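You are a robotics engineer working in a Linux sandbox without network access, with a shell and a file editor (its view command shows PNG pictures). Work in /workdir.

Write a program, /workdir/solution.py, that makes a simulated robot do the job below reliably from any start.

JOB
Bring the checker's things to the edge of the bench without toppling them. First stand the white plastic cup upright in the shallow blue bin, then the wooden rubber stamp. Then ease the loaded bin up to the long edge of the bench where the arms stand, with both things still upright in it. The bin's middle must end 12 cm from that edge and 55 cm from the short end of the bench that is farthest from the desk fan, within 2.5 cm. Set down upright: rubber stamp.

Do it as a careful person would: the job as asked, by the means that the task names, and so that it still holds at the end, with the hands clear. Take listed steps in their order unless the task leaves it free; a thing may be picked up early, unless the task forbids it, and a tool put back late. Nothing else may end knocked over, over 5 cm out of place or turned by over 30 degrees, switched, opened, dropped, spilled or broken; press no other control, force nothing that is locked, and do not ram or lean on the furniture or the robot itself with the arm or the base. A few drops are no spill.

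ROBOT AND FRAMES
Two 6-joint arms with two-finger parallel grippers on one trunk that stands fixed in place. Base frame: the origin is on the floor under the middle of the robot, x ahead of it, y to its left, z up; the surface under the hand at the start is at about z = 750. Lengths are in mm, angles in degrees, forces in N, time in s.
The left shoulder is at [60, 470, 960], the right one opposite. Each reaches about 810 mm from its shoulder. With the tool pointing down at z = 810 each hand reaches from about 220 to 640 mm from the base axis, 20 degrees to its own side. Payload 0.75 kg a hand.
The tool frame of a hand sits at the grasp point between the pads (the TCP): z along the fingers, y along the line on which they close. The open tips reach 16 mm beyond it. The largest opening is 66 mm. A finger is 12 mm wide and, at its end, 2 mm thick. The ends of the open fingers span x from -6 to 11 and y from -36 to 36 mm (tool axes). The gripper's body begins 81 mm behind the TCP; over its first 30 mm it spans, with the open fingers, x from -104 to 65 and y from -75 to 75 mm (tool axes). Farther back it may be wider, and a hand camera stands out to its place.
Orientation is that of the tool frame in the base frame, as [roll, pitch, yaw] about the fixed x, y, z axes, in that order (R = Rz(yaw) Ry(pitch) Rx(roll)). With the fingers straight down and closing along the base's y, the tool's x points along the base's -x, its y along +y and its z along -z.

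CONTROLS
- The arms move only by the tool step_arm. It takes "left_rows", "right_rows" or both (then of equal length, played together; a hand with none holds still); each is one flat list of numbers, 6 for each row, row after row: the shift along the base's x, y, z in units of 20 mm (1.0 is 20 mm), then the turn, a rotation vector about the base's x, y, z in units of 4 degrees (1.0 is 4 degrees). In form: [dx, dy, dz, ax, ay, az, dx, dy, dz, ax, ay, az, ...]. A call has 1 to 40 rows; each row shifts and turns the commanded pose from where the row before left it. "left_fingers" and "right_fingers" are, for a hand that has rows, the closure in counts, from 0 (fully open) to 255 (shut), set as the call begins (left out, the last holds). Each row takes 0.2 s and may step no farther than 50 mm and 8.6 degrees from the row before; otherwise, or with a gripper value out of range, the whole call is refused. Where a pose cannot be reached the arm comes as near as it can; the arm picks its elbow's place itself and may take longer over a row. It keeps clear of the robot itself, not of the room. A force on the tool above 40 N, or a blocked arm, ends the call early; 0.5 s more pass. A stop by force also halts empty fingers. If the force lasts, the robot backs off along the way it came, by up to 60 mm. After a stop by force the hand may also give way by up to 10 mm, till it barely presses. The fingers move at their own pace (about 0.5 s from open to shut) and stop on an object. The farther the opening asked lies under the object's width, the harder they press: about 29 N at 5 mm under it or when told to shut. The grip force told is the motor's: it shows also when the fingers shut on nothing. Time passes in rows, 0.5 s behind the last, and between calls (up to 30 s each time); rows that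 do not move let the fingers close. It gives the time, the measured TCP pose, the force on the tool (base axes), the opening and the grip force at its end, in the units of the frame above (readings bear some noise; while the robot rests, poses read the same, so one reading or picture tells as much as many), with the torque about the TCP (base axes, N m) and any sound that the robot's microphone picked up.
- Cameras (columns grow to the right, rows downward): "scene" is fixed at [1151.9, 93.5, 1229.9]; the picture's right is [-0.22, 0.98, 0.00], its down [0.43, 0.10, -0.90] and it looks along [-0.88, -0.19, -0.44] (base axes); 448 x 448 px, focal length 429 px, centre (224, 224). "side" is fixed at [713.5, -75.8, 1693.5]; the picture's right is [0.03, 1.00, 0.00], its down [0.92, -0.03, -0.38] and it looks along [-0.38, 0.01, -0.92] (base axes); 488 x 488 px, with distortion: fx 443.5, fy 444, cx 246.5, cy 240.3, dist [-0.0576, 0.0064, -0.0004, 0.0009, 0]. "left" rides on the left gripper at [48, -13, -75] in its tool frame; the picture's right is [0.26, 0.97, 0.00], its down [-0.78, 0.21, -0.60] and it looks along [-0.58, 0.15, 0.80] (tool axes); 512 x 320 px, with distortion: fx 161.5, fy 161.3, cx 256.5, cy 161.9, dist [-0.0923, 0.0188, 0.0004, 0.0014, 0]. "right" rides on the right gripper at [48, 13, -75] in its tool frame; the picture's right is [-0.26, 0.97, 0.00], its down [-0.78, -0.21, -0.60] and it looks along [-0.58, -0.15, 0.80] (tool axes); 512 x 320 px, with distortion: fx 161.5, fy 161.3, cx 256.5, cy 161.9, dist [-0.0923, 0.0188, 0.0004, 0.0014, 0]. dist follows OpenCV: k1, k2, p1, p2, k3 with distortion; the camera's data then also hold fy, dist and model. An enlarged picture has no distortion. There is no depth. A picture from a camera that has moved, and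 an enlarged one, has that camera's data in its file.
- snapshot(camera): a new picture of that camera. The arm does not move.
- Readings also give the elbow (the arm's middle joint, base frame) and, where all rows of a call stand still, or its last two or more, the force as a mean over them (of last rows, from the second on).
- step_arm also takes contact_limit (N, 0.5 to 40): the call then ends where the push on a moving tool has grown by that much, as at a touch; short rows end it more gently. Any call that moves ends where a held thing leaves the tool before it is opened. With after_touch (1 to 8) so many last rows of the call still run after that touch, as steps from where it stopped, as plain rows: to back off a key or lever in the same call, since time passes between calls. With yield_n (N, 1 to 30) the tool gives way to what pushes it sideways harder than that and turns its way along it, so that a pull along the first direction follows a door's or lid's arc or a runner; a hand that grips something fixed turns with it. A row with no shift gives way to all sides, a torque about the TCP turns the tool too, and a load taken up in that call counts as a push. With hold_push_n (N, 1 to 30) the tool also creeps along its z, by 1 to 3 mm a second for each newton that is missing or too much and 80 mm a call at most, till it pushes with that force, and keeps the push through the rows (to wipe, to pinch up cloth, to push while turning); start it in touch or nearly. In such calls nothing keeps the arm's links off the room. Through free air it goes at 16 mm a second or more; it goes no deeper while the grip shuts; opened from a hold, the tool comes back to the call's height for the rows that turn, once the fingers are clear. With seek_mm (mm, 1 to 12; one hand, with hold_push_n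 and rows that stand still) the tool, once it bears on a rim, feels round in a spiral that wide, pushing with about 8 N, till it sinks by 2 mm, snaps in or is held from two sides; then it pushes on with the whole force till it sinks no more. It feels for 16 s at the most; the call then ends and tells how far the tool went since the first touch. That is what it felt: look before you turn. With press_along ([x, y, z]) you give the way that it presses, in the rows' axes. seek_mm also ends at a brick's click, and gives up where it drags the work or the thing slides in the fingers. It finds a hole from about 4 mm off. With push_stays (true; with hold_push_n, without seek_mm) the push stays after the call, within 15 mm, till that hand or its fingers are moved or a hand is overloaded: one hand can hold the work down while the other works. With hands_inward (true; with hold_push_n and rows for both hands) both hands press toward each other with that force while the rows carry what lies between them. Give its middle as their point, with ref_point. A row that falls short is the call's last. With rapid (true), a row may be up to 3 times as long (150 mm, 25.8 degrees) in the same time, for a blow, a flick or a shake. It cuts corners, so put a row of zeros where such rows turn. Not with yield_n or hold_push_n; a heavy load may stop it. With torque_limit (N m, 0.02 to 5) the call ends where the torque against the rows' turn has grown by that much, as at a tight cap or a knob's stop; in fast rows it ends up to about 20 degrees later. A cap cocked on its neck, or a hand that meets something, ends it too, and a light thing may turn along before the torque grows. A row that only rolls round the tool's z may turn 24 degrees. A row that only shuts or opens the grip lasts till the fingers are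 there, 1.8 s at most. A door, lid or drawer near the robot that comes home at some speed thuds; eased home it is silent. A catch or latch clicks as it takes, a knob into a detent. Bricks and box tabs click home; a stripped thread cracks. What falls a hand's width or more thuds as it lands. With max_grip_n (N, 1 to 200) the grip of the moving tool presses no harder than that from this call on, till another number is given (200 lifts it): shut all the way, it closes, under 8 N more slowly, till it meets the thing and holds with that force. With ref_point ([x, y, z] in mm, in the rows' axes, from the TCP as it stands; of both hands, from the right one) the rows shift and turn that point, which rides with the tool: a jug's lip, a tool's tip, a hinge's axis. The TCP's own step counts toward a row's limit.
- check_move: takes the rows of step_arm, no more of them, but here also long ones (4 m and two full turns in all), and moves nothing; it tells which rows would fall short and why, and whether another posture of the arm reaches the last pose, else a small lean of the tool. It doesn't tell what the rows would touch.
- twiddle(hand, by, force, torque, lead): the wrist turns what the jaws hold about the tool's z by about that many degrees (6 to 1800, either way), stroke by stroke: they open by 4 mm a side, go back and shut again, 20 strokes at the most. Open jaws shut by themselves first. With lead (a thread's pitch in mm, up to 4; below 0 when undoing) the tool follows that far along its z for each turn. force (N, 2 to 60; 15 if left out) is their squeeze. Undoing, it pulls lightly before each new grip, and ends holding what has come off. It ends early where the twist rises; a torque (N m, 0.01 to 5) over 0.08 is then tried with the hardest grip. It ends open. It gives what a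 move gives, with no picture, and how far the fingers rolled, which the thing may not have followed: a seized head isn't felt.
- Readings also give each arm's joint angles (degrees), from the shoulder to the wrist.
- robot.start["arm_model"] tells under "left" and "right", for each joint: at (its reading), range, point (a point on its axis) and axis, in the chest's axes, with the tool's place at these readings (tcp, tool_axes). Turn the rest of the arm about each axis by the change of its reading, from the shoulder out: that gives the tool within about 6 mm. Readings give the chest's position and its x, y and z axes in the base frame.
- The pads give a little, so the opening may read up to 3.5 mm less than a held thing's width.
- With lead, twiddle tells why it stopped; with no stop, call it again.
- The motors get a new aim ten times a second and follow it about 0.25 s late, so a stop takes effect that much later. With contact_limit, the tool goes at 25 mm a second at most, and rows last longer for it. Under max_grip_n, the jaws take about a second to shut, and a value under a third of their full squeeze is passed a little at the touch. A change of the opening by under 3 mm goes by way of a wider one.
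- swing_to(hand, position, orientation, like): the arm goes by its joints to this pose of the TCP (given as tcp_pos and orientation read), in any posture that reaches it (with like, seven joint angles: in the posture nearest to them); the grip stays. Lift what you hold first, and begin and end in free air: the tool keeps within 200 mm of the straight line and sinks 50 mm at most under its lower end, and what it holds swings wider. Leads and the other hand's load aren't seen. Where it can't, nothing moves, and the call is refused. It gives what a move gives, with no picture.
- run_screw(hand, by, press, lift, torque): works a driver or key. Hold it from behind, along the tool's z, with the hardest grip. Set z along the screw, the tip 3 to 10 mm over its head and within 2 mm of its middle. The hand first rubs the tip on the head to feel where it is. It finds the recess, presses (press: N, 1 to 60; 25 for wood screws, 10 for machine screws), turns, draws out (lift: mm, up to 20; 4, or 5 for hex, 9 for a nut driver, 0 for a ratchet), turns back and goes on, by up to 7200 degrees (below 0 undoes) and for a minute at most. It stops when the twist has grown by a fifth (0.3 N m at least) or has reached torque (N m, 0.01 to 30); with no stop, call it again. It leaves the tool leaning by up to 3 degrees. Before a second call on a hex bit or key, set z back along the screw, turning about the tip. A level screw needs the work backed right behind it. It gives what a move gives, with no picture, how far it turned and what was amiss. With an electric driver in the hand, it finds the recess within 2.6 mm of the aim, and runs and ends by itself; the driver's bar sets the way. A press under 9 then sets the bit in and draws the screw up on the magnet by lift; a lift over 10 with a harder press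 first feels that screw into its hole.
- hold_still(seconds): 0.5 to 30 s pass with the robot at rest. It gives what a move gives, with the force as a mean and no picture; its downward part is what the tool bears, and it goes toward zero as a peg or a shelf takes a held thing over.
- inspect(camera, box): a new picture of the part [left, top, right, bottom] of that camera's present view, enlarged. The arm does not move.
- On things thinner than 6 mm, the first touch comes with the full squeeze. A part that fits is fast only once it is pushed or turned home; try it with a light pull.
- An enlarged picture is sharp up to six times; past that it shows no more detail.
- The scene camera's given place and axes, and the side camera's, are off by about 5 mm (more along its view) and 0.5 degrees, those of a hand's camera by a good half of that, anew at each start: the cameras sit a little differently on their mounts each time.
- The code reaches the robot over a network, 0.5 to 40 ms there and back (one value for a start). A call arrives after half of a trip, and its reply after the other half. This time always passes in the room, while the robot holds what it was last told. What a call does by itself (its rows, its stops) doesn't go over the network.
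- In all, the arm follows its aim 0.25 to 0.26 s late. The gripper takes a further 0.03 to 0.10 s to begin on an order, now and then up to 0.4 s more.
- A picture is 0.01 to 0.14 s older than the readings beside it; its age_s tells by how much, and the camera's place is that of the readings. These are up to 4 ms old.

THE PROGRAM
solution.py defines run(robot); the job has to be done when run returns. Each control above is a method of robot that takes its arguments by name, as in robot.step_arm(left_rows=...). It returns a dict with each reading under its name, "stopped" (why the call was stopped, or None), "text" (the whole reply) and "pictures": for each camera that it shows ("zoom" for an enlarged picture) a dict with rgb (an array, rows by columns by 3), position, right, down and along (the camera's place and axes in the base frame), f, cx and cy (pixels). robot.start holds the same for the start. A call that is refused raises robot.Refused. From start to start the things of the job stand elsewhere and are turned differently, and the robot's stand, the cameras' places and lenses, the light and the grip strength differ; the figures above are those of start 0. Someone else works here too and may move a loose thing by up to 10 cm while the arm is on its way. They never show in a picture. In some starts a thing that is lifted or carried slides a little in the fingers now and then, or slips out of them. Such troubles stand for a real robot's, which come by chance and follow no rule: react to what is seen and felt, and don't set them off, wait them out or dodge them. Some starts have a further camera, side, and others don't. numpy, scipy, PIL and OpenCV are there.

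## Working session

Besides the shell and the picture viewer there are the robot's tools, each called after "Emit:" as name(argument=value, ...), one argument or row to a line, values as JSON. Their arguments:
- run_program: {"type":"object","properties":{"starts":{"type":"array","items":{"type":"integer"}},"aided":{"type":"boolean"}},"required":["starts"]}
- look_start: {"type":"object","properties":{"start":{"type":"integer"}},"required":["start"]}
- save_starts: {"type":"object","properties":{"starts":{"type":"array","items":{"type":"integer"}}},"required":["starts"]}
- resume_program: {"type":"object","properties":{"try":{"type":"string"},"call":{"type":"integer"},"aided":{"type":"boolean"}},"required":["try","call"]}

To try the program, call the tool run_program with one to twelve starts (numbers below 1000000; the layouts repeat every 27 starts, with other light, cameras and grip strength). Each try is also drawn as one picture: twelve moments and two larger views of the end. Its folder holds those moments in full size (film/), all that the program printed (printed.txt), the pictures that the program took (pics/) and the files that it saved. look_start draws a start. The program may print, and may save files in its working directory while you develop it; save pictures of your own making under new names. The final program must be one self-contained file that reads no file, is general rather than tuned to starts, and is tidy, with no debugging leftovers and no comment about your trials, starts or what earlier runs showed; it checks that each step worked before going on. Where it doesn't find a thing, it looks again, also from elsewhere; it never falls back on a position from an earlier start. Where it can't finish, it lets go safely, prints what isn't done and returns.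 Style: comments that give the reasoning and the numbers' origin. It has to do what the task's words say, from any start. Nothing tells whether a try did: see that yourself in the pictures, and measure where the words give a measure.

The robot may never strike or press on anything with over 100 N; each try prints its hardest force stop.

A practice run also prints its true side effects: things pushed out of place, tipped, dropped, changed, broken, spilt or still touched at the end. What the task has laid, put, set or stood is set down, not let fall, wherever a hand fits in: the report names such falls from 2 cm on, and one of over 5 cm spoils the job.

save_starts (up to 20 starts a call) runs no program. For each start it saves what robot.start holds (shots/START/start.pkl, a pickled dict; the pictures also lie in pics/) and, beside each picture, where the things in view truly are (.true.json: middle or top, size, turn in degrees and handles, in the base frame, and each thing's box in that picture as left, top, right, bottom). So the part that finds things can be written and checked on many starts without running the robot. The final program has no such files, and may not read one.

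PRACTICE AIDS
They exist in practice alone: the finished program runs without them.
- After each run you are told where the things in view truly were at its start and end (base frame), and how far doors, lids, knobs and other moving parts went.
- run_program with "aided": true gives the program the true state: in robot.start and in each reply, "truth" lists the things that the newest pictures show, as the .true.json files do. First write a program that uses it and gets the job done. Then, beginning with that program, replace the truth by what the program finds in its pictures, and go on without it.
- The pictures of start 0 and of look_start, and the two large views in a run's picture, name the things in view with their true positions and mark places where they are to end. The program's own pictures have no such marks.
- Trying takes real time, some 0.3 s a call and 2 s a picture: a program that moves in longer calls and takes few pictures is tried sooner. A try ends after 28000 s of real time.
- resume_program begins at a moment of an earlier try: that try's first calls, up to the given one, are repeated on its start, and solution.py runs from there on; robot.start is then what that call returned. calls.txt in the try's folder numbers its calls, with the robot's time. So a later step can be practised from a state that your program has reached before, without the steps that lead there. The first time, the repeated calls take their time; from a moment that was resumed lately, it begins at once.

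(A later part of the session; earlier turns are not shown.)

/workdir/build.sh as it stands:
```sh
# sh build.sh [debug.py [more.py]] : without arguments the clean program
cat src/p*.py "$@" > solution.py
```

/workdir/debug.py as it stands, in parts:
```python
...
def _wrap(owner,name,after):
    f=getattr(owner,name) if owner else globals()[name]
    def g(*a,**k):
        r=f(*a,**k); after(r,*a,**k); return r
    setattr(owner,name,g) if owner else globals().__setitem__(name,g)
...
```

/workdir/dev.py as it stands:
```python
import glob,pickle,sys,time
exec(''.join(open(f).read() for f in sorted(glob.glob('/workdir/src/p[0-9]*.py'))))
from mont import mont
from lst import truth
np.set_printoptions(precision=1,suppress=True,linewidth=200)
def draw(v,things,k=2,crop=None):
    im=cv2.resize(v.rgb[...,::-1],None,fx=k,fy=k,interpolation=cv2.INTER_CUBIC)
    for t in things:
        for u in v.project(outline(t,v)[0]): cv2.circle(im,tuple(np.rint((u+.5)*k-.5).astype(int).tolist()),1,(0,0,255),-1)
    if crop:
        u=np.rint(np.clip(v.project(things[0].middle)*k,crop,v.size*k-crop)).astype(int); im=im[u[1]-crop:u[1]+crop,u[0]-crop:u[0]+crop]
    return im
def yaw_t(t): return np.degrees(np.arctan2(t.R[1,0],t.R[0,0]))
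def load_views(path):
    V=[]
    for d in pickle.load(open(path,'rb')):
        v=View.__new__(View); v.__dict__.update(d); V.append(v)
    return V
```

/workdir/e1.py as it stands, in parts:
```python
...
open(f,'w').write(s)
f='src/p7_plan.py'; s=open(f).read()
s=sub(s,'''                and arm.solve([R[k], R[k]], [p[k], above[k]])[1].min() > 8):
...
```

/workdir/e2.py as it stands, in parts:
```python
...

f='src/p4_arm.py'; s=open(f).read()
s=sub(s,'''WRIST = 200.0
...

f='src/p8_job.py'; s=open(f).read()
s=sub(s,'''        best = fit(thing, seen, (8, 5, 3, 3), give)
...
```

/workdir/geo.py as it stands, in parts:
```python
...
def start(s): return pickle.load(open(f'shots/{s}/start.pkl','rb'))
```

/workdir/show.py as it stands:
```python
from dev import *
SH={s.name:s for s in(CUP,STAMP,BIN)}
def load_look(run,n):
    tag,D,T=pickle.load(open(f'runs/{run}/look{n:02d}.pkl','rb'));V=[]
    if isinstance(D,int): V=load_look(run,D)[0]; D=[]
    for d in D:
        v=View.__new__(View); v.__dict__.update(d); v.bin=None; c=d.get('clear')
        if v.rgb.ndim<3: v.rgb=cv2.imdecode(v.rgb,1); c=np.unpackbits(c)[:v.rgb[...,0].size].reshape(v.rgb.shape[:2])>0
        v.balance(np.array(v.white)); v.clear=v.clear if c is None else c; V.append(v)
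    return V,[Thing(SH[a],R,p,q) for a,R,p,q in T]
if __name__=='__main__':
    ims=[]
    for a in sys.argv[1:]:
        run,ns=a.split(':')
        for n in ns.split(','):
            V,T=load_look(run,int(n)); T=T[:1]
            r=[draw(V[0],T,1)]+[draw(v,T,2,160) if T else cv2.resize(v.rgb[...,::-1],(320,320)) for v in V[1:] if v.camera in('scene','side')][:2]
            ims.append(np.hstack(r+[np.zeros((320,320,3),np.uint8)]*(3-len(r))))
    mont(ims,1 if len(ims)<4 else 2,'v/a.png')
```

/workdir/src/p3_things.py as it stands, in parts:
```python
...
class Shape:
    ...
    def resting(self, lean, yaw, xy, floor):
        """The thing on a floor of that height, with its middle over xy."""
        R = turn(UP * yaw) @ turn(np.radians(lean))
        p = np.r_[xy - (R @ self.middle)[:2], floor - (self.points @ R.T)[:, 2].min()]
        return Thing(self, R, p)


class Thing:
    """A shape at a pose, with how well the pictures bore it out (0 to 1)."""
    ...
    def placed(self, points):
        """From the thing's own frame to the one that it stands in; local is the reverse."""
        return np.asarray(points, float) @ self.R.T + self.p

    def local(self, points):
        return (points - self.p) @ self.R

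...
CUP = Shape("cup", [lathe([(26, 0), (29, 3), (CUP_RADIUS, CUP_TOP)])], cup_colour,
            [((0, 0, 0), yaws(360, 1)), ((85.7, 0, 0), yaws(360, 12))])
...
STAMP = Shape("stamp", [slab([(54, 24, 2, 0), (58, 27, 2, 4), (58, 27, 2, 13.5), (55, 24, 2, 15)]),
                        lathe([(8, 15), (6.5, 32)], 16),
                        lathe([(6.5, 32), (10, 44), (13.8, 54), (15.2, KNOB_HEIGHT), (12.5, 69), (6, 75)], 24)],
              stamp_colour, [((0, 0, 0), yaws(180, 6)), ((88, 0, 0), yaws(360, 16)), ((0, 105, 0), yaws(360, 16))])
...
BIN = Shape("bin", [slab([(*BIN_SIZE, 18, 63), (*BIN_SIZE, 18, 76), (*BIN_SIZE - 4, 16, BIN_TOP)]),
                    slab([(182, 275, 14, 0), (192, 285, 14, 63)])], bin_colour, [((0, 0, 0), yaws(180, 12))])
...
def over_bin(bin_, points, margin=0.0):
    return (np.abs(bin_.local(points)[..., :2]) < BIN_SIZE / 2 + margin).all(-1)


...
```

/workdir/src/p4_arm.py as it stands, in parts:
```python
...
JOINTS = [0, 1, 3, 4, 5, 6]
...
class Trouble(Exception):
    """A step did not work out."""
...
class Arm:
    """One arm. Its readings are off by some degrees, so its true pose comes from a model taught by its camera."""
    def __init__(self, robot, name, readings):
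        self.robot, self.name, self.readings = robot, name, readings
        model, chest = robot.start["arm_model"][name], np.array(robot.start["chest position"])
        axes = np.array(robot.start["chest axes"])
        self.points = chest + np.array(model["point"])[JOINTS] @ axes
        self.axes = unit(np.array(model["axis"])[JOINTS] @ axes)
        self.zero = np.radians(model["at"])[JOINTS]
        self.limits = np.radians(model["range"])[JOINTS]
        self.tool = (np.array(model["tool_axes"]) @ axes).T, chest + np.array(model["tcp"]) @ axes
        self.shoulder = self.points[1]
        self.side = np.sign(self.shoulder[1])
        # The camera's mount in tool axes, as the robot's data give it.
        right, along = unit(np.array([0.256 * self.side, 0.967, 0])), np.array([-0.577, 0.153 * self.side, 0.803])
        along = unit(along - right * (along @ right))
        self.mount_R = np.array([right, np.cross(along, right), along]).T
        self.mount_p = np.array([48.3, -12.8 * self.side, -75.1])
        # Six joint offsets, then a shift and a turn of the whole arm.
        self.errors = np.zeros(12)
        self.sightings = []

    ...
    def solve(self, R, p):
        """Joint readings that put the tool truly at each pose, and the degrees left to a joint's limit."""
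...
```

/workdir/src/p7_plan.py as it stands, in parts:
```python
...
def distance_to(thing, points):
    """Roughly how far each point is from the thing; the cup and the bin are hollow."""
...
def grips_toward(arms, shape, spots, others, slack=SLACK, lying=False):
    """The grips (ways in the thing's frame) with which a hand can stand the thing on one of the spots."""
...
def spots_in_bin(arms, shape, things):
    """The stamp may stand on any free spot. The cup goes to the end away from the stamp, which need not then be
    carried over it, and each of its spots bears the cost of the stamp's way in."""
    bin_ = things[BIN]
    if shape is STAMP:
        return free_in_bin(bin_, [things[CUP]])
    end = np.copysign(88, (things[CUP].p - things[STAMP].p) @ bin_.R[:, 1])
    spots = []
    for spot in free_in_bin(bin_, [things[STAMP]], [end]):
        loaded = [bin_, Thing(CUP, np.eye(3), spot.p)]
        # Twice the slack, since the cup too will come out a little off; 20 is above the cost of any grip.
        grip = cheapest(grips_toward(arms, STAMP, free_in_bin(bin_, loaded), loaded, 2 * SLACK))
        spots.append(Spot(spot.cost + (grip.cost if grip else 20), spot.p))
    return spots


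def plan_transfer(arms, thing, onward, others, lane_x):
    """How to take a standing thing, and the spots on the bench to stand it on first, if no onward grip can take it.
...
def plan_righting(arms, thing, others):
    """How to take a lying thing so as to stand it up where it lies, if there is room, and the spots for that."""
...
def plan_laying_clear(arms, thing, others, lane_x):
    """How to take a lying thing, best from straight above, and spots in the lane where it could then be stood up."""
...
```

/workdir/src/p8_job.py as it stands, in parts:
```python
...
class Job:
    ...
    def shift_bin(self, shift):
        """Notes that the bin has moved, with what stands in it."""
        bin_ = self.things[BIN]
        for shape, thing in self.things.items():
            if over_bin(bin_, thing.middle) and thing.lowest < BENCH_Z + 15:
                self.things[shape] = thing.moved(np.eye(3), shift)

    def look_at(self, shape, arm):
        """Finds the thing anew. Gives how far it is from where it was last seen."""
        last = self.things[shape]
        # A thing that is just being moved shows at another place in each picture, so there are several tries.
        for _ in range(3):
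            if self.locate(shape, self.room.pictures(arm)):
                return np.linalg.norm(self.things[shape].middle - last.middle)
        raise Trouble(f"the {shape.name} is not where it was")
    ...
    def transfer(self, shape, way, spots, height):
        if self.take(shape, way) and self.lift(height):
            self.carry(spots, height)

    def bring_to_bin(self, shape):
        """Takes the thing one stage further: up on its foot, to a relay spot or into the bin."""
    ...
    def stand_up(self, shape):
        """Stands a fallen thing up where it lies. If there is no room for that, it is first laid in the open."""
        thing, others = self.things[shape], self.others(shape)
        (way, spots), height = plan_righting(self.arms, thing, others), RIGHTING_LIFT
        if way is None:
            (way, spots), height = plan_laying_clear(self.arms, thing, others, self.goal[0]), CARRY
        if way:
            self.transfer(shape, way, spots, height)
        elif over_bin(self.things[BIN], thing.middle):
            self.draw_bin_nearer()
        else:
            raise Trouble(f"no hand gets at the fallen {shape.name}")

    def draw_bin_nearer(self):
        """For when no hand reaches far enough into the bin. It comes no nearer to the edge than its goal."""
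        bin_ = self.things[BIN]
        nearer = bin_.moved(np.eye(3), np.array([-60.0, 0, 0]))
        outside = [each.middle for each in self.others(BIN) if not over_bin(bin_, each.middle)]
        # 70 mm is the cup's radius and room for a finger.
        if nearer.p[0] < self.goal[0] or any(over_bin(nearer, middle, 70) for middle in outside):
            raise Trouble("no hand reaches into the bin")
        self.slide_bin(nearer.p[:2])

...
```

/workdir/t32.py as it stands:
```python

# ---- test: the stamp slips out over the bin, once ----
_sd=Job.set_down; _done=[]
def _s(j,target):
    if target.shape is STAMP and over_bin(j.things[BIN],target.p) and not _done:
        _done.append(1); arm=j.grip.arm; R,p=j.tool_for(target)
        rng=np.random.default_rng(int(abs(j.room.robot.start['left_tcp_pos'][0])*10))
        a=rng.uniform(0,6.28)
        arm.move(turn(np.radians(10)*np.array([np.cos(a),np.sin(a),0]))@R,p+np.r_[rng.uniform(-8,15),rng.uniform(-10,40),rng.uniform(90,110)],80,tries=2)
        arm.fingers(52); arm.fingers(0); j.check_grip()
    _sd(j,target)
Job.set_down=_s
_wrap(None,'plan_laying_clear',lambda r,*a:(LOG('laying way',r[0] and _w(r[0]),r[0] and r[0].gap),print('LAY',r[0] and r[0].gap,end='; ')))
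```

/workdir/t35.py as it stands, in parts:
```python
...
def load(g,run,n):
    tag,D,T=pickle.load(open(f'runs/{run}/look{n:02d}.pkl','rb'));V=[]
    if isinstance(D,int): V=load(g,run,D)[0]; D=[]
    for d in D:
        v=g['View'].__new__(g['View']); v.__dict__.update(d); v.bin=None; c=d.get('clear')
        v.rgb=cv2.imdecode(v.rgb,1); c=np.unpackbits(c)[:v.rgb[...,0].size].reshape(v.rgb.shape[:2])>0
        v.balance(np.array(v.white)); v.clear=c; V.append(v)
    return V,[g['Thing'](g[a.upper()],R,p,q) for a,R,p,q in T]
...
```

```bash
cd /workdir; grep -v " reg \|edge\|fan\|righting way" runs/047_start6/log.txt | cut -c1-140 | awk '/laying way cost/{f=1} f' | head -72; grep -v " reg \|edge\|fan\|righting way" runs/047_start4/log.txt | cut -c1-140 | awk '/TROUBLE the stamp is not/{f=1} f' | head -24
```

```text
 395 laying way cost 3.7 left [398.7 -13.7 786.4] yaw 173 tilt 33 28.0
 398  move right [ 310. -560. 1060.] [1.  2.  0.2] [0.8 0.4 0.1]
 408  move left [398.7 -13.7 900. ] [ 0.3 -0.  -5.2] [ 0.3  0.4 -0.2]
 410 look 48 ok stamp [365.5  -9.9 785.5] tilt 105.0 yaw 165.1 q 0.73;
 413 look 49 ok bin [411.8   9.2 750. ] tilt 0.0 yaw 2.0 q 0.71;
 414 look 50 ok cup [400.3 -79.1 754. ] tilt 0.0 yaw -0.4 q 0.91;
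 417  move left [399.2 -13.2 842.4] [-0.3 -0.1 -0.4] [-0.  -0.1  0.2]
 420 look 51 ok stamp [364.6  -9.4 785.5] tilt 105.0 yaw 166.1 q 0.73;
 424  move left [398.4 -12.  786.4] [ 0.9 -0.1  0.9] [-0.1 -0.1  0.1]
 427 look 52 ok stamp [364.3  -9.5 785.5] tilt 105.0 yaw 163.4 q 0.58;
 429  move left [397.7 -13.8 786.4] [ 0.8  1.3 -0.7] [-0.1 -0.1  0.1]
 430 take True 14.4 26.0
 435  move left [398.5 -12.5 810.7] [-0.7 -1.2 -3.5] [ 0.2  0.4 -0.2]
 437 look 53 hand stamp [363.7 -10.5 807.2] tilt 105.4 yaw 162.9 q 0.58;
 437   held [-32.6   0.8  10.8] [57.3  1.   0.7] gap 14.7 slid 0.0 low 775.7
 440  move left [398.5 -12.5 905.7] [ 3.7 -3.  -0.5] [ 0.4 -0.1  0.2]
 442 look 54 hand stamp [368.  -12.8 904.6] tilt 105.0 yaw 162.3 q 0.58;
 442   held [-32.6   0.8  10.8] [57.3  1.   0.7] gap 14.7 slid 0.0 low 873.09
 442 lift True
 450  move left [352.2 299.3 901.7] [-0.4 -0.3 -0.5] [-0.4  0.1 -0.3]
 453 look 55 hand stamp [348.9 265.9 900.3] tilt 104.2 yaw -110.3 q 0.57;
 453   held [-31.5  -0.4  10.7] [57.3  1.1 -0.7] gap 14.7 slid 1.56 low 868.6
 453 look 56 ok bin [412.4  11.2 750. ] tilt 0.0 yaw 2.1 q 0.72;
 454 look 57 ok bin [412.4  11.3 750. ] tilt 0.0 yaw 2.1 q 0.72;
 454 look 58 ok cup [402.2 -79.4 754. ] tilt 0.0 yaw 2.9 q 0.89;
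 459  move left [353.2 298.2 801.7] [-0.6  1.1 32.1] [0.9 1.4 0.1]
 461 look 59 hand stamp [348.8 265.  831.9] tilt 102.5 yaw -114.7 q 0.56;
 461   held [-31.7  -1.5  11.7] [57.2  1.1 -3.1] gap 14.7 slid 2.32 low 800.21
 462  move left [353.2 298.2 781.9] [-0.6  0.6 49.5] [0.9 1.5 0. ]
 464 look 60 hand stamp [348.8 265.1 828.7] tilt 101.2 yaw -113.0 q 0.55;
 464   held [-31.7  -1.8  12.4] [57.1  1.  -4.5] gap 14.7 slid 2.76 low 797.31
 466  move left [353.2 298.2 782.4] [-1.8  1.1 46.6] [ 1.1  2.2 -0.2]
 468 look 61 hand stamp [347.2 265.8 826. ] tilt 101.0 yaw -113.5 q 0.53;
 468   held [-31.6  -2.   12.5] [57.1  1.  -4.8] gap 14.7 slid 3.1 low 794.59
 469  move left [353.2 298.2 782.6] [-2.   1.4 44.4] [ 1.2  2.3 -0.1]
 472 look 62 hand stamp [345.3 267.4 827.6] tilt 106.1 yaw -103.5 q 0.58;
 472   held [-31.4  -2.7   8.2] [57.3  1.3  1.2] gap 14.7 slid 4.47 low 795.74
 473  move left [353.2 298.2 780.5] [-1.2  0.7 45.7] [ 1.1  2.3 -0.2]
 475 look 63 hand stamp [346.4 266.7 824.6] tilt 103.2 yaw -97.2 q 0.59;
 475   held [-31.2  -2.7  10.3] [57.3  1.3 -2.1] gap 14.7 slid 4.55 low 793.0
 476  move left [353.2 298.2 782.2] [-0.1  0.3 42.9] [ 1.2  2.4 -0.2]
 478 look 64 hand stamp [348.1 265.7 822.4] tilt 101.6 yaw -91.1 q 0.55;
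 478   held [-31.1  -2.6  11.5] [57.2  1.3 -3.9] gap 14.7 slid 4.59 low 790.85
 479  move left [353.2 298.2 783.2] [-0.2  0.3 40.4] [ 1.2  2.6 -0.1]
 482 look 65 hand stamp [348.1 265.5 821.2] tilt 101.6 yaw -83.9 q 0.54;
 482   held [-31.4  -2.5  11.6] [57.2  1.3 -3.9] gap 14.7 slid 4.73 low 789.34
 482 TROUBLE the stamp does not come down
 486  move left [353.5 298.3 906.2] [-1.4  0.  -9.7] [ 0.4  1.6 -0.1]
 491  move left [397.  -16.9 906.2] [-2.5  0.7 -0. ] [-0.4 -0.2  0.1]
 494  move left [397.  -16.9 806.2] [-0.9  0.8 -0.3] [0.1 0.2 0.2]
 496 look 66 hand stamp [363.4  -8.8 805.3] tilt 105.2 yaw 163.2 q 0.54;
 496   held [-31.4  -2.5  11.6] [57.2  1.3 -3.9] gap 14.7 slid 4.73 low 773.76
 500  move left [397.  -16.9 785.2] [-0.4  0.3  2.9] [ 0.   0.1 -0.3]
 502 look 67 hand stamp [363.9  -9.  787.4] tilt 105.1 yaw 163.0 q 0.54;
 502   held [-31.4  -2.5  11.6] [57.2  1.3 -3.9] gap 14.7 slid 4.73 low 755.93
 505  move left [396.5 -16.5 842. ] [ -3.3   1.8 -23.5] [ 1.4  1.5 -0.3]
 507  move left [396.5 -16.5 900. ] [ 2.2 -2.5  2.1] [ 0.3 -0.4 -0.1]
 509 look 68 ok stamp [363.2  -8.1 785.5] tilt 105.0 yaw 161.3 q 0.68;
 520 look 69 ok bin [411.7  10.8 750. ] tilt 0.0 yaw 2.0 q 0.76;
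 520 look 70 ok cup [402.2 -80.6 754. ] tilt 0.0 yaw 1.0 q 0.94;
 521 look 71 ok stamp [363.3  -8.7 785.5] tilt 105.0 yaw 160.4 q 0.81;
 522 laying way None None
 522 TROUBLE no hand reaches into the bin
 527 look 72 ok bin [411.9  10.9 750. ] tilt 0.0 yaw 2.0 q 0.76;
 527 look 73 ok cup [402.2 -80.4 754. ] tilt 0.0 yaw 1.5 q 0.93;
 528 look 74 ok stamp [363.4  -8.8 785.5] tilt 105.0 yaw 160.5 q 0.81;
 529 laying way None None
 529 TROUBLE no hand reaches into the bin
 534 look 75 ok bin [411.9  11.  750. ] tilt 0.0 yaw 2.0 q 0.76;
 534 look 76 ok cup [402.1 -80.3 754. ] tilt 0.0 yaw 8.5 q 0.94;
 536 look 77 ok stamp [363.4  -8.6 785.5] tilt 105.0 yaw 160.3 q 0.80;
 536 laying way None None
 337 TROUBLE the stamp is not in the grip
 341  move right [582.1 -95.2 945.3] [-11.4  -8.4 -26.6] [-0.5  1.   0.8]
 346  move right [582.1 -95.2 965.3] [0.4 3.8 1.3] [0.4 0.2 0.3]
 352 look 43 ok bin [620.2 -81.3 750. ] tilt 0.0 yaw -179.7 q 0.73;
 353 look 44 ok cup [ 674.3 -173.1  754. ] tilt 0.0 yaw -1.7 q 0.92;
 353 look 45 MISS stamp stamp [ 584.5 -102.5  848.5] tilt 9.8 yaw 30.0 q 0.67;
 359 look 46 ok bin [620.2 -80.7 750. ] tilt 0.0 yaw 0.2 q 0.74;
 359 look 47 ok cup [ 674.3 -172.9  754. ] tilt 0.0 yaw -3.8 q 0.91;
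 360 look 48 MISS stamp stamp [ 584.5 -102.5  848.5] tilt 9.8 yaw 30.0 q 0.67;
 368 look 49 ok bin [620.2 -80.7 750. ] tilt 0.0 yaw 0.2 q 0.72;
 373 look 50 ok cup [ 674.3 -172.8  754. ] tilt 0.0 yaw -6.5 q 0.92;
 379 look 51 MISS stamp stamp [ 584.5 -102.5  848.5] tilt 9.8 yaw 30.0 q 0.67;
 390 look 52 ok bin [620.1 -80.7 750. ] tilt 0.0 yaw 0.2 q 0.73;
 393 look 53 ok cup [ 674.2 -172.8  754. ] tilt 0.0 yaw -14.6 q 0.92;
 402 look 54 MISS stamp stamp [ 584.5 -102.5  848.5] tilt 9.8 yaw 30.0 q 0.67;
 402 TROUBLE not to be seen: stamp
 414 look 55 ok bin [620.1 -80.9 750. ] tilt 0.0 yaw 0.2 q 0.72;
 414 look 56 ok cup [ 674.5 -172.9  754. ] tilt 0.0 yaw -13.4 q 0.91;
 415 look 57 MISS stamp stamp [ 584.5 -102.5  848.5] tilt 9.8 yaw 30.0 q 0.67;
 420 look 58 ok bin [620.1 -80.7 750. ] tilt 0.0 yaw 0.2 q 0.74;
 421 look 59 ok cup [ 674.2 -172.8  754. ] tilt 0.0 yaw 5.3 q 0.91;
 423 look 60 MISS stamp stamp [ 584.5 -102.5  848.5] tilt 9.8 yaw 30.0 q 0.67;
 430 look 61 ok bin [620.1 -80.7 750. ] tilt 0.0 yaw 0.2 q 0.72;
 434 look 62 ok cup [ 674.4 -172.7  754. ] tilt 0.0 yaw 5.3 q 0.92;
```

```bash
cd /workdir; python3 - <<'E'
from show import *
for run,ns in (('047_start6',[52,54,55,59,60,62,65]),):
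    for n in ns:
        V,T=load_look(run,n)
        for v in V:
            if v.camera=='left': print(run,n,np.degrees(v.joints),v.C)
E
python3 show.py 047_start6:59,65; grep left runs/047_start6/force.txt | tail -42 | head -30 | tr '\n' ';'
```

```text
047_start6 52 [  44.9   60.1   50.5   33.6   70.1 -161.5] [469.   19.  831.4]
047_start6 54 [  45.1   53.3   40.6   31.    83.9 -151.4] [471.7  15.7 949.3]
047_start6 55 [ 27.2 -10.  141.5  21.4  17.  -95.9] [320.2 369.2 944.2]
047_start6 59 [  26.8    3.2  145.5   98.     7.2 -173.6] [321.  368.7 877.1]
047_start6 60 [  26.8    3.7  145.5  100.6    7.2 -176.2] [321.1 368.8 875.2]
047_start6 62 [  26.6    4.5  145.4   99.3    7.5 -175.1] [320.8 369.3 871.7]
047_start6 65 [  26.6    5.5  144.9  100.2    7.6 -176. ] [322.5 368.6 868.4]
left 586 -21.8 20.2 -1.8;left 583 7.5 -7.7 3.9;left 580 21.0 -21.3 -0.6;left 582 -1.1 1.1 -7.1;left 571 2.1 -2.7 0.6;left 572 -17.3 18.2 -0.1;left 572 -17.9 18.1 0.5;left 571 2.7 -3.3 4.4;left 570 3.4 -3.4 4.2;left 570 3.9 -4.4 3.9;left 570 -10.3 10.2 3.9;left 570 3.2 -3.0 -5.9;left 572 2.5 -3.7 -8.0;left 586 0.8 -1.0 -8.0;left 270 10.5 -6.5 -1.0;left 256 1.6 -0.5 7.2;left 254 -1.1 -0.4 4.4;left 235 1.0 -1.3 3.0;left 235 -0.8 -1.8 2.6;left 235 -5.0 2.8 1.2;left 235 -5.0 2.6 3.4;left 235 -9.1 1.6 3.3;left 235 -8.3 2.2 4.5;left 236 -8.0 2.4 4.7;left 237 -9.3 2.5 4.5;left 238 -8.1 4.2 4.2;left 238 -7.8 3.9 3.7;left 263 -0.2 -2.5 -10.6;left 604 -13.4 12.9 -0.9;left 605 -8.3 9.9 0.4;
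```

View /workdir/v/a.png

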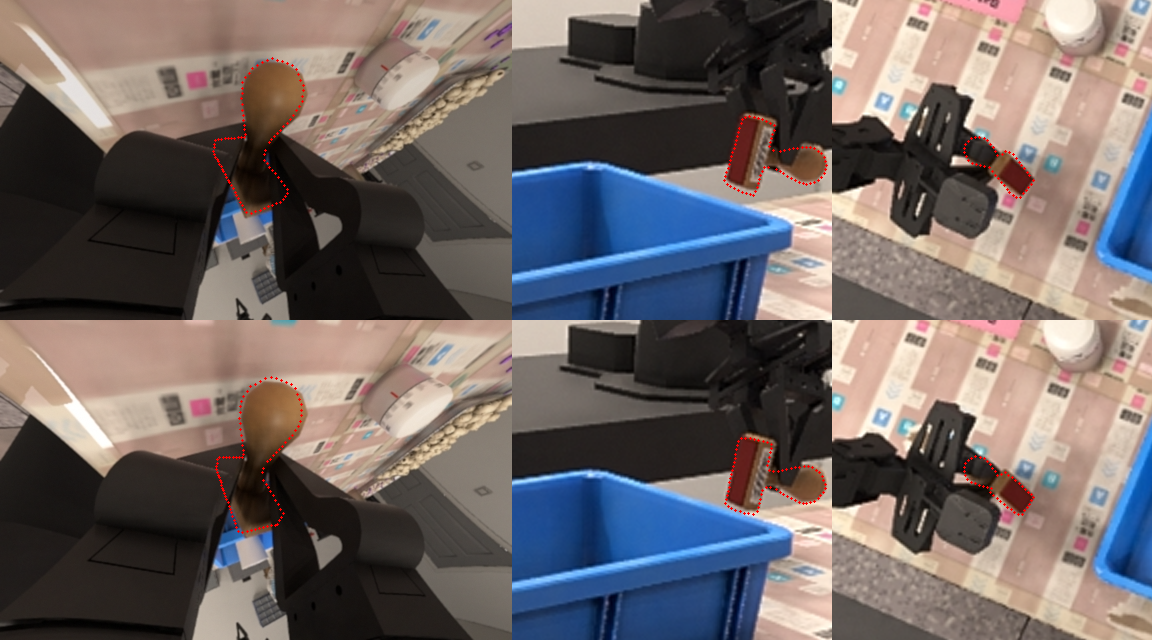

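```bash
cd /workdir; cat > wr.py <<'E'
import pickle,glob,sys,numpy as np
for pre in sys.argv[1:]:
  for d in sorted(glob.glob(f'runs/{pre}_*')):
    J=[]
    for f in sorted(glob.glob(d+'/look*.pkl')):
        tag,D,T=pickle.load(open(f,'rb'))
        if not isinstance(D,int): J+=[v['joints'] for v in D if v['camera'] in('left','right')]
    if J:
        J=np.degrees(J); print(d[5:],'|j4| max %.0f  j5 min %.0f  |j6| max %.0f inplane min %.0f'%(abs(J[:,3]).max(),J[:,4].min(),abs(J[:,5]).max(),(J[:,4]*np.cos(np.radians(J[:,3]))).min()))
E
python3 wr.py 037 039 047
```

```text
037_start160 |j4| max 14  j5 min 10  |j6| max 59 inplane min 10
037_start167 |j4| max 25  j5 min 17  |j6| max 76 inplane min 16
037_start168 |j4| max 17  j5 min 14  |j6| max 52 inplane min 14
037_start169 |j4| max 16  j5 min 32  |j6| max 61 inplane min 31
037_start170 |j4| max 56  j5 min 13  |j6| max 67 inplane min 7
037_start171 |j4| max 18  j5 min 8  |j6| max 62 inplane min 8
037_start172 |j4| max 16  j5 min 20  |j6| max 51 inplane min 20
037_start173 |j4| max 14  j5 min 17  |j6| max 54 inplane min 17
037_start174 |j4| max 23  j5 min 22  |j6| max 67 inplane min 20
037_start175 |j4| max 26  j5 min 12  |j6| max 54 inplane min 11
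037_start176 |j4| max 63  j5 min 3  |j6| max 62 inplane min 1
037_start187 |j4| max 14  j5 min 11  |j6| max 59 inplane min 11
039_start157 |j4| max 17  j5 min 33  |j6| max 68 inplane min 32
039_start177 |j4| max 34  j5 min 17  |j6| max 66 inplane min 15
039_start178 |j4| max 13  j5 min 30  |j6| max 63 inplane min 30
039_start179 |j4| max 16  j5 min 24  |j6| max 57 inplane min 24
039_start180 |j4| max 17  j5 min 19  |j6| max 52 inplane min 19
039_start181 |j4| max 13  j5 min 32  |j6| max 54 inplane min 31
039_start182 |j4| max 23  j5 min 1  |j6| max 62 inplane min 1
039_start183 |j4| max 17  j5 min 10  |j6| max 71 inplane min 10
039_start184 |j4| max 16  j5 min 34  |j6| max 68 inplane min 34
039_start185 |j4| max 28  j5 min 25  |j6| max 69 inplane min 25
039_start186 |j4| max 18  j5 min 16  |j6| max 53 inplane min 16
039_start211 |j4| max 16  j5 min 37  |j6| max 68 inplane min 37
047_start0 |j4| max 21  j5 min 18  |j6| max 55 inplane min 18
047_start1 |j4| max 176  j5 min -64  |j6| max 176 inplane min -53
047_start181 |j4| max 13  j5 min 36  |j6| max 53 inplane min 36
047_start2 |j4| max 176  j5 min -98  |j6| max 175 inplane min -66
047_start3 |j4| max 60  j5 min 30  |j6| max 165 inplane min 30
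047_start4 |j4| max 16  j5 min -16  |j6| max 61 inplane min -16
047_start5 |j4| max 142  j5 min 14  |j6| max 162 inplane min -17
047_start6 |j4| max 101  j5 min 7  |j6| max 176 inplane min -1
047_start7 |j4| max 53  j5 min 9  |j6| max 160 inplane min 6
047_start8 |j4| max 58  j5 min 6  |j6| max 158 inplane min 5
```

```bash
cd /workdir; cat > wr2.py <<'E'
import pickle,glob,sys,numpy as np,re
np.set_printoptions(precision=0,suppress=True)
for pre in sys.argv[1:]:
  for d in sorted(glob.glob(f'runs/{pre}_*')):
    best=None
    for f in sorted(glob.glob(d+'/look*.pkl')):
        tag,D,T=pickle.load(open(f,'rb'))
        if not isinstance(D,int):
            for v in D:
                if v['camera'] in('left','right'):
                    J=np.degrees(v['joints']); b=J[4]*np.cos(np.radians(J[3]))
                    if best is None or b<best[0]: best=(b,f[-6:-4],tag,T[0][0],T[0][2],J,v['camera'])
    if best and best[0]<18:
        L=open(d+'/log.txt').read(); i=L.index('look %d '%int(best[1])); w=re.findall(r'way cost.*',L[:i])
        print(d[5:],*best[1:],w[-1] if w else '')
E
python3 wr2.py 037 039
```

```text
037_start160 17 ok stamp [345. 253. 750.] [ 37.  15. 134.  -1.  10.   6.] left way cost 2.2 left [347.5 250.8 791.8] yaw -37 tilt 20 
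037_start167 06 ok cup [ 330. -342.  750.] [ 38.  -1. 145. -23.  17.  27.] right way cost 4.1 right [ 313.4 -310.3  834. ] yaw 28 tilt 20 
037_start168 16 ok stamp [309. 191. 750.] [ 49.  17. 129.  -3.  14.   0.] left way cost 1.2 left [310.6 187.7 791.8] yaw -49 tilt 20 
037_start170 06 ok cup [ 296. -188.  750.] [ 61.   8. 136. -56.  13.  62.] right way cost 7.0 right [ 270.3 -164.3  835.3] yaw 48 tilt 30 
037_start171 06 ok cup [ 395. -253.  750.] [ 39.  10. 132.  -8.   8.   0.] right way cost 9.1 right [ 372.  -227.9  835.3] yaw 43 tilt 30 
037_start173 08 ok cup [ 334. -311.  750.] [ 38.   0. 143.  -8.  17.   2.] right way cost 3.9 right [ 311.2 -286.3  834. ] yaw 44 tilt 20 
037_start175 06 ok cup [ 404. -207.  750.] [ 45.  16. 123. -26.  12.  23.] right way cost 3.6 right [ 382.2 -181.1  835.3] yaw 42 tilt 30 
037_start176 06 ok cup [ 317. -301.  750.] [ 42.  -3. 151. -63.   3.  62.] right way cost 3.5 right [ 293.4 -275.7  835.3] yaw 42 tilt 30 
037_start187 16 ok stamp [350. 253. 750.] [ 37.  15. 134.  -0.  11.   5.] left way cost 2.4 left [352.  249.8 791.8] yaw -37 tilt 20 
039_start177 08 ok cup [ 330. -400.  750.] [ 29.  -6. 149. -30.  17.  34.] right way cost 5.0 right [ 318.9 -367.2  834. ] yaw 18 tilt 20 
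039_start182 08 ok cup [ 298. -387.  750.] [ 27. -14. 162. -23.   1.  20.] right way cost 7.9 right [ 279.8 -357.9  835.3] yaw 31 tilt 30 
039_start183 08 ok cup [ 417. -232.  750.] [ 39.  14. 126.  -5.  10.  -4.] right way cost 3.8 right [ 392.6 -206.9  835.3] yaw 45 tilt 30 
039_start186 26 ok stamp [338. 167. 750.] [ 48.  21. 122.  -6.  16.  10.] left way cost 2.7 left [339.6 163.9 791.8] yaw -45 tilt 20 
```

```bash
cd /workdir; python3 - <<'E'
p='src/p4_arm.py'; s=open(p).read()
s=s.replace('''        self.limits = np.radians(model["range"])[JOINTS]
''','''        self.limits = np.radians(model["range"])[JOINTS]
        # Asked to bend its wrist past straight, the robot rolls the forearm over instead and then runs into the
        # joints' ends. So the wrist keeps to its own side of straight, and the forearm to a quarter turn either way.
        self.limits[3], self.limits[4, 0] = np.radians((-90, 90)), 0
''')
open(p,'w').write(s)
E
cat lst.py | head -30; cat > pl.py <<'E'
from dev import *
import multiprocessing as mp, json
class Fake:
    def __init__(s,st): s.start=st
    def check_move(s,**k): return {'text':''}
def world(n):
    st=pickle.load(open(f'shots/{n}/start.pkl','rb')); T={}
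    for f in glob.glob(f'shots/{n}/**/*.true.json',recursive=True):
        d=json.load(open(f)); d=d if isinstance(d,list) else d.get('things',d)
        for t in d: T[t['name']]=t
    g=lambda k:np.array([*(T[k].get('centre') or T[k]['top'])[:2],750.])
    things={BIN:Thing(BIN,np.eye(3),g('shallow bin')),CUP:Thing(CUP,np.eye(3),g('reject cup')),STAMP:Thing(STAMP,np.eye(3),g('rubber stamp'))}
    return st,things,g('bare bench strip')[0]-10
def one(n):
    st,things,lane=world(n); out=[]
    for new in (0,1):
        arms=[Arm(Fake(st),k,dict(st)) for k in('left','right')]
        for a in arms:
            if not new: a.limits[3],a.limits[4,0]=np.radians((-175,175)),np.radians(-105)
        others=[things[BIN],things[STAMP]]
        onward=grips_toward(arms,CUP,spots_in_bin(arms,CUP,things),others)
        if not onward: out.append('draw'); continue
        try:
            w,r=plan_transfer(arms,things[CUP],onward,others,lane); J=np.degrees(w.arm.solve(w.R,w.p)[0][0])
            out.append('%s c%.1f tilt %.0f j4 %.0f j5 %.0f %s'%(w.arm.name,w.cost,np.degrees(np.arccos(-w.R[2,2])),J[3],J[4],'RELAY' if r else ''))
        except Trouble as e: out.append(str(e))
    return n,out
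if __name__=='__main__':
    for n,o in mp.Pool(2).map(one,range(27)): print(n,o[0],'|',o[1] if o[0]!=o[1] else '=')
E
ls shots | tr '\n' ' '; ls shots/0 shots/0/*/ | head -30
```

```text
import json,glob,pickle,sys,os
def truth(s):
    T={}
    for f in glob.glob(f'shots/{s}/pics/*.true.json'):
        for t in json.load(open(f))['things']: T[t['name']]=t
    return T
if __name__=='__main__':
  names=set()
  for s in sorted(int(x) for x in os.listdir('shots')):
    T=truth(s); names|=set(T)
    d=pickle.load(open(f'shots/{s}/start.pkl','rb'))
    g=lambda n:[int(v) for v in T[n].get('centre',T[n].get('top'))[:2]] if n in T else None
    b=g('bare bench strip')
    print(s,'side' in d['pictures'],'strip',b,'cup',g('reject cup'),'stamp',g('rubber stamp'),T['rubber stamp']['yaw'],'bin',g('shallow bin'),T['shallow bin']['yaw'],'goal',[b[0]-10,b[1]+230])
  print(names)
0 1 10 11 12 13 14 15 16 17 18 19 2 20 21 22 23 24 25 26 27 28 29 3 30 31 32 33 34 35 36 37 38 39 4 5 6 7 8 9 shots/0:
pics
start.pkl

shots/0/pics/:
000_left.json
000_left.png
000_left.true.json
000_right.json
000_right.png
000_right.true.json
000_scene.json
000_scene.png
000_scene.true.json
000_side.json
000_side.png
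000_side.true.json
```

```bash
cd /workdir; OMP_NUM_THREADS=1 python3 pl.py
```

```text
0 right c4.2 tilt 20 j4 -15 j5 29  | =
1 right c0.9 tilt 11 j4 -7 j5 35  | =
2 right c3.9 tilt 20 j4 -13 j5 27  | =
3 right c2.4 tilt 11 j4 -6 j5 35  | =
4 right c8.9 tilt 30 j4 -72 j5 9  | =
5 right c3.9 tilt 11 j4 -10 j5 31  | =
6 right c2.4 tilt 20 j4 -8 j5 20  | =
7 right c3.8 tilt 11 j4 -11 j5 31  | =
8 right c6.5 tilt 30 j4 -22 j5 5  | right c6.5 tilt 30 j4 -56 j5 15 
9 right c14.5 tilt 30 j4 -3 j5 8  | right c14.5 tilt 30 j4 -45 j5 14 
10 right c1.9 tilt 11 j4 -7 j5 34  | =
11 right c3.9 tilt 20 j4 -8 j5 21  | =
12 right c5.0 tilt 20 j4 -20 j5 21  | =
13 right c3.6 tilt 20 j4 -8 j5 26  | =
14 right c3.7 tilt 30 j4 -22 j5 2  | right c3.7 tilt 30 j4 -69 j5 12 
15 right c4.8 tilt 20 j4 -25 j5 19  | =
16 right c0.3 tilt 4 j4 -6 j5 50  | =
17 right c4.3 tilt 11 j4 -6 j5 32  | =
18 right c3.0 tilt 11 j4 -9 j5 38  | =
19 right c0.7 tilt 11 j4 -9 j5 32  | =
20 right c7.7 tilt 30 j4 -71 j5 3  | right c7.7 tilt 30 j4 -76 j5 15 
21 right c3.9 tilt 20 j4 -5 j5 25  | =
22 right c2.2 tilt 11 j4 -9 j5 35  | =
23 right c1.4 tilt 11 j4 -6 j5 33  | =
24 right c6.6 tilt 20 j4 -10 j5 27  | =
25 right c2.9 tilt 11 j4 -10 j5 35  | =
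26 right c0.4 tilt 4 j4 -6 j5 49  | =
```

```bash
cd /workdir; cat > rb.py <<'E'
from pl import *
def one(seed):
    rng=np.random.default_rng(seed); st,things,lane=world(seed%27)
    shape=CUP if seed%3==0 else STAMP
    lean=(85.7,0,0) if shape is CUP else (88,0,0) if seed%3==1 else (0,105,0)
    others=[t for s,t in things.items() if s is not shape]
    while True:
        xy=things[shape].p[:2]+rng.uniform(-1,1,2)*[50,150]
        s=shape.resting(lean,rng.uniform(0,6.28),xy,750)
        if xy[0]>lane-70 and min(distance_to(o,s.placed(shape.points)).min() for o in others)>5 and not over_bin(things[BIN],s.middle): break
    out=[]
    for new in (0,1):
        arms=[Arm(Fake(st),k,dict(st)) for k in('left','right')]
        for a in arms:
            if not new: a.limits[3],a.limits[4,0]=np.radians((-175,175)),np.radians(-105)
        out.append('R' if plan_righting(arms,s,others)[0] else 'L' if plan_laying_clear(arms,s,others,lane)[0] else '-')
    return ('cup','stampA','stampB')[seed%3],''.join(out)
if __name__=='__main__':
    t=time.time(); print(sorted(collections.Counter(mp.Pool(2).map(one,range(int(sys.argv[1])),1)).items()),time.time()-t)
E
OMP_NUM_THREADS=1 python3 rb.py 60
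```

```text
[(('cup', '--'), 3), (('cup', 'R-'), 2), (('cup', 'RR'), 15), (('stampA', 'LL'), 1), (('stampA', 'R-'), 1), (('stampA', 'RL'), 1), (('stampA', 'RR'), 17), (('stampB', 'LL'), 3), (('stampB', 'RL'), 4), (('stampB', 'RR'), 13)] 135.08988904953003
```

```bash
cd /workdir; python3 - <<'E'
p='src/p7_plan.py'; s=open(p).read()
s=s.replace('''    end = np.copysign(88, (things[CUP].p - things[STAMP].p) @ bin_.R[:, 1])
''','''    stamp = things[STAMP].middle
    away = (bin_ if over_bin(bin_, stamp) else things[CUP]).p - stamp
    end = np.copysign(88, away @ bin_.R[:, 1])
''')
open(p,'w').write(s)
p='src/p8_job.py'; s=open(p).read()
old=s[s.index("        if way:\n            self.transfer(shape, way, spots, height)"):s.index("    def draw_bin_nearer")]
new='''        bin_ = self.things[BIN]
        if way:
            self.transfer(shape, way, spots, height)
        elif not over_bin(bin_, thing.middle):
            raise Trouble(f"no hand gets at the fallen {shape.name}")
        elif shape is STAMP and bin_.local(thing.middle)[1] * bin_.local(self.things[CUP].p)[1] > 0:
            # In the same half of the bin the cup is in the hand's way, so it goes to the other end.
            self.bring_to_bin(CUP)
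        else:
            self.draw_bin_nearer()

'''
s=s.replace(old,new)
open(p,'w').write(s)
E
cat >> t32.py <<'E'
_J=[]
_wrap(Arm,'step',lambda r,a,**k:_J.append(np.degrees(a.joints)))
_wrap(Job,'finish',lambda r,j:print('j4 %.0f j5 %.0f j6 %.0f'%(abs(np.array(_J)[:,3]).max(),np.array(_J)[:,4].min(),abs(np.array(_J)[:,5]).max())))
E
sh build.sh debug.py t32.py
```

```text
(no output)
```

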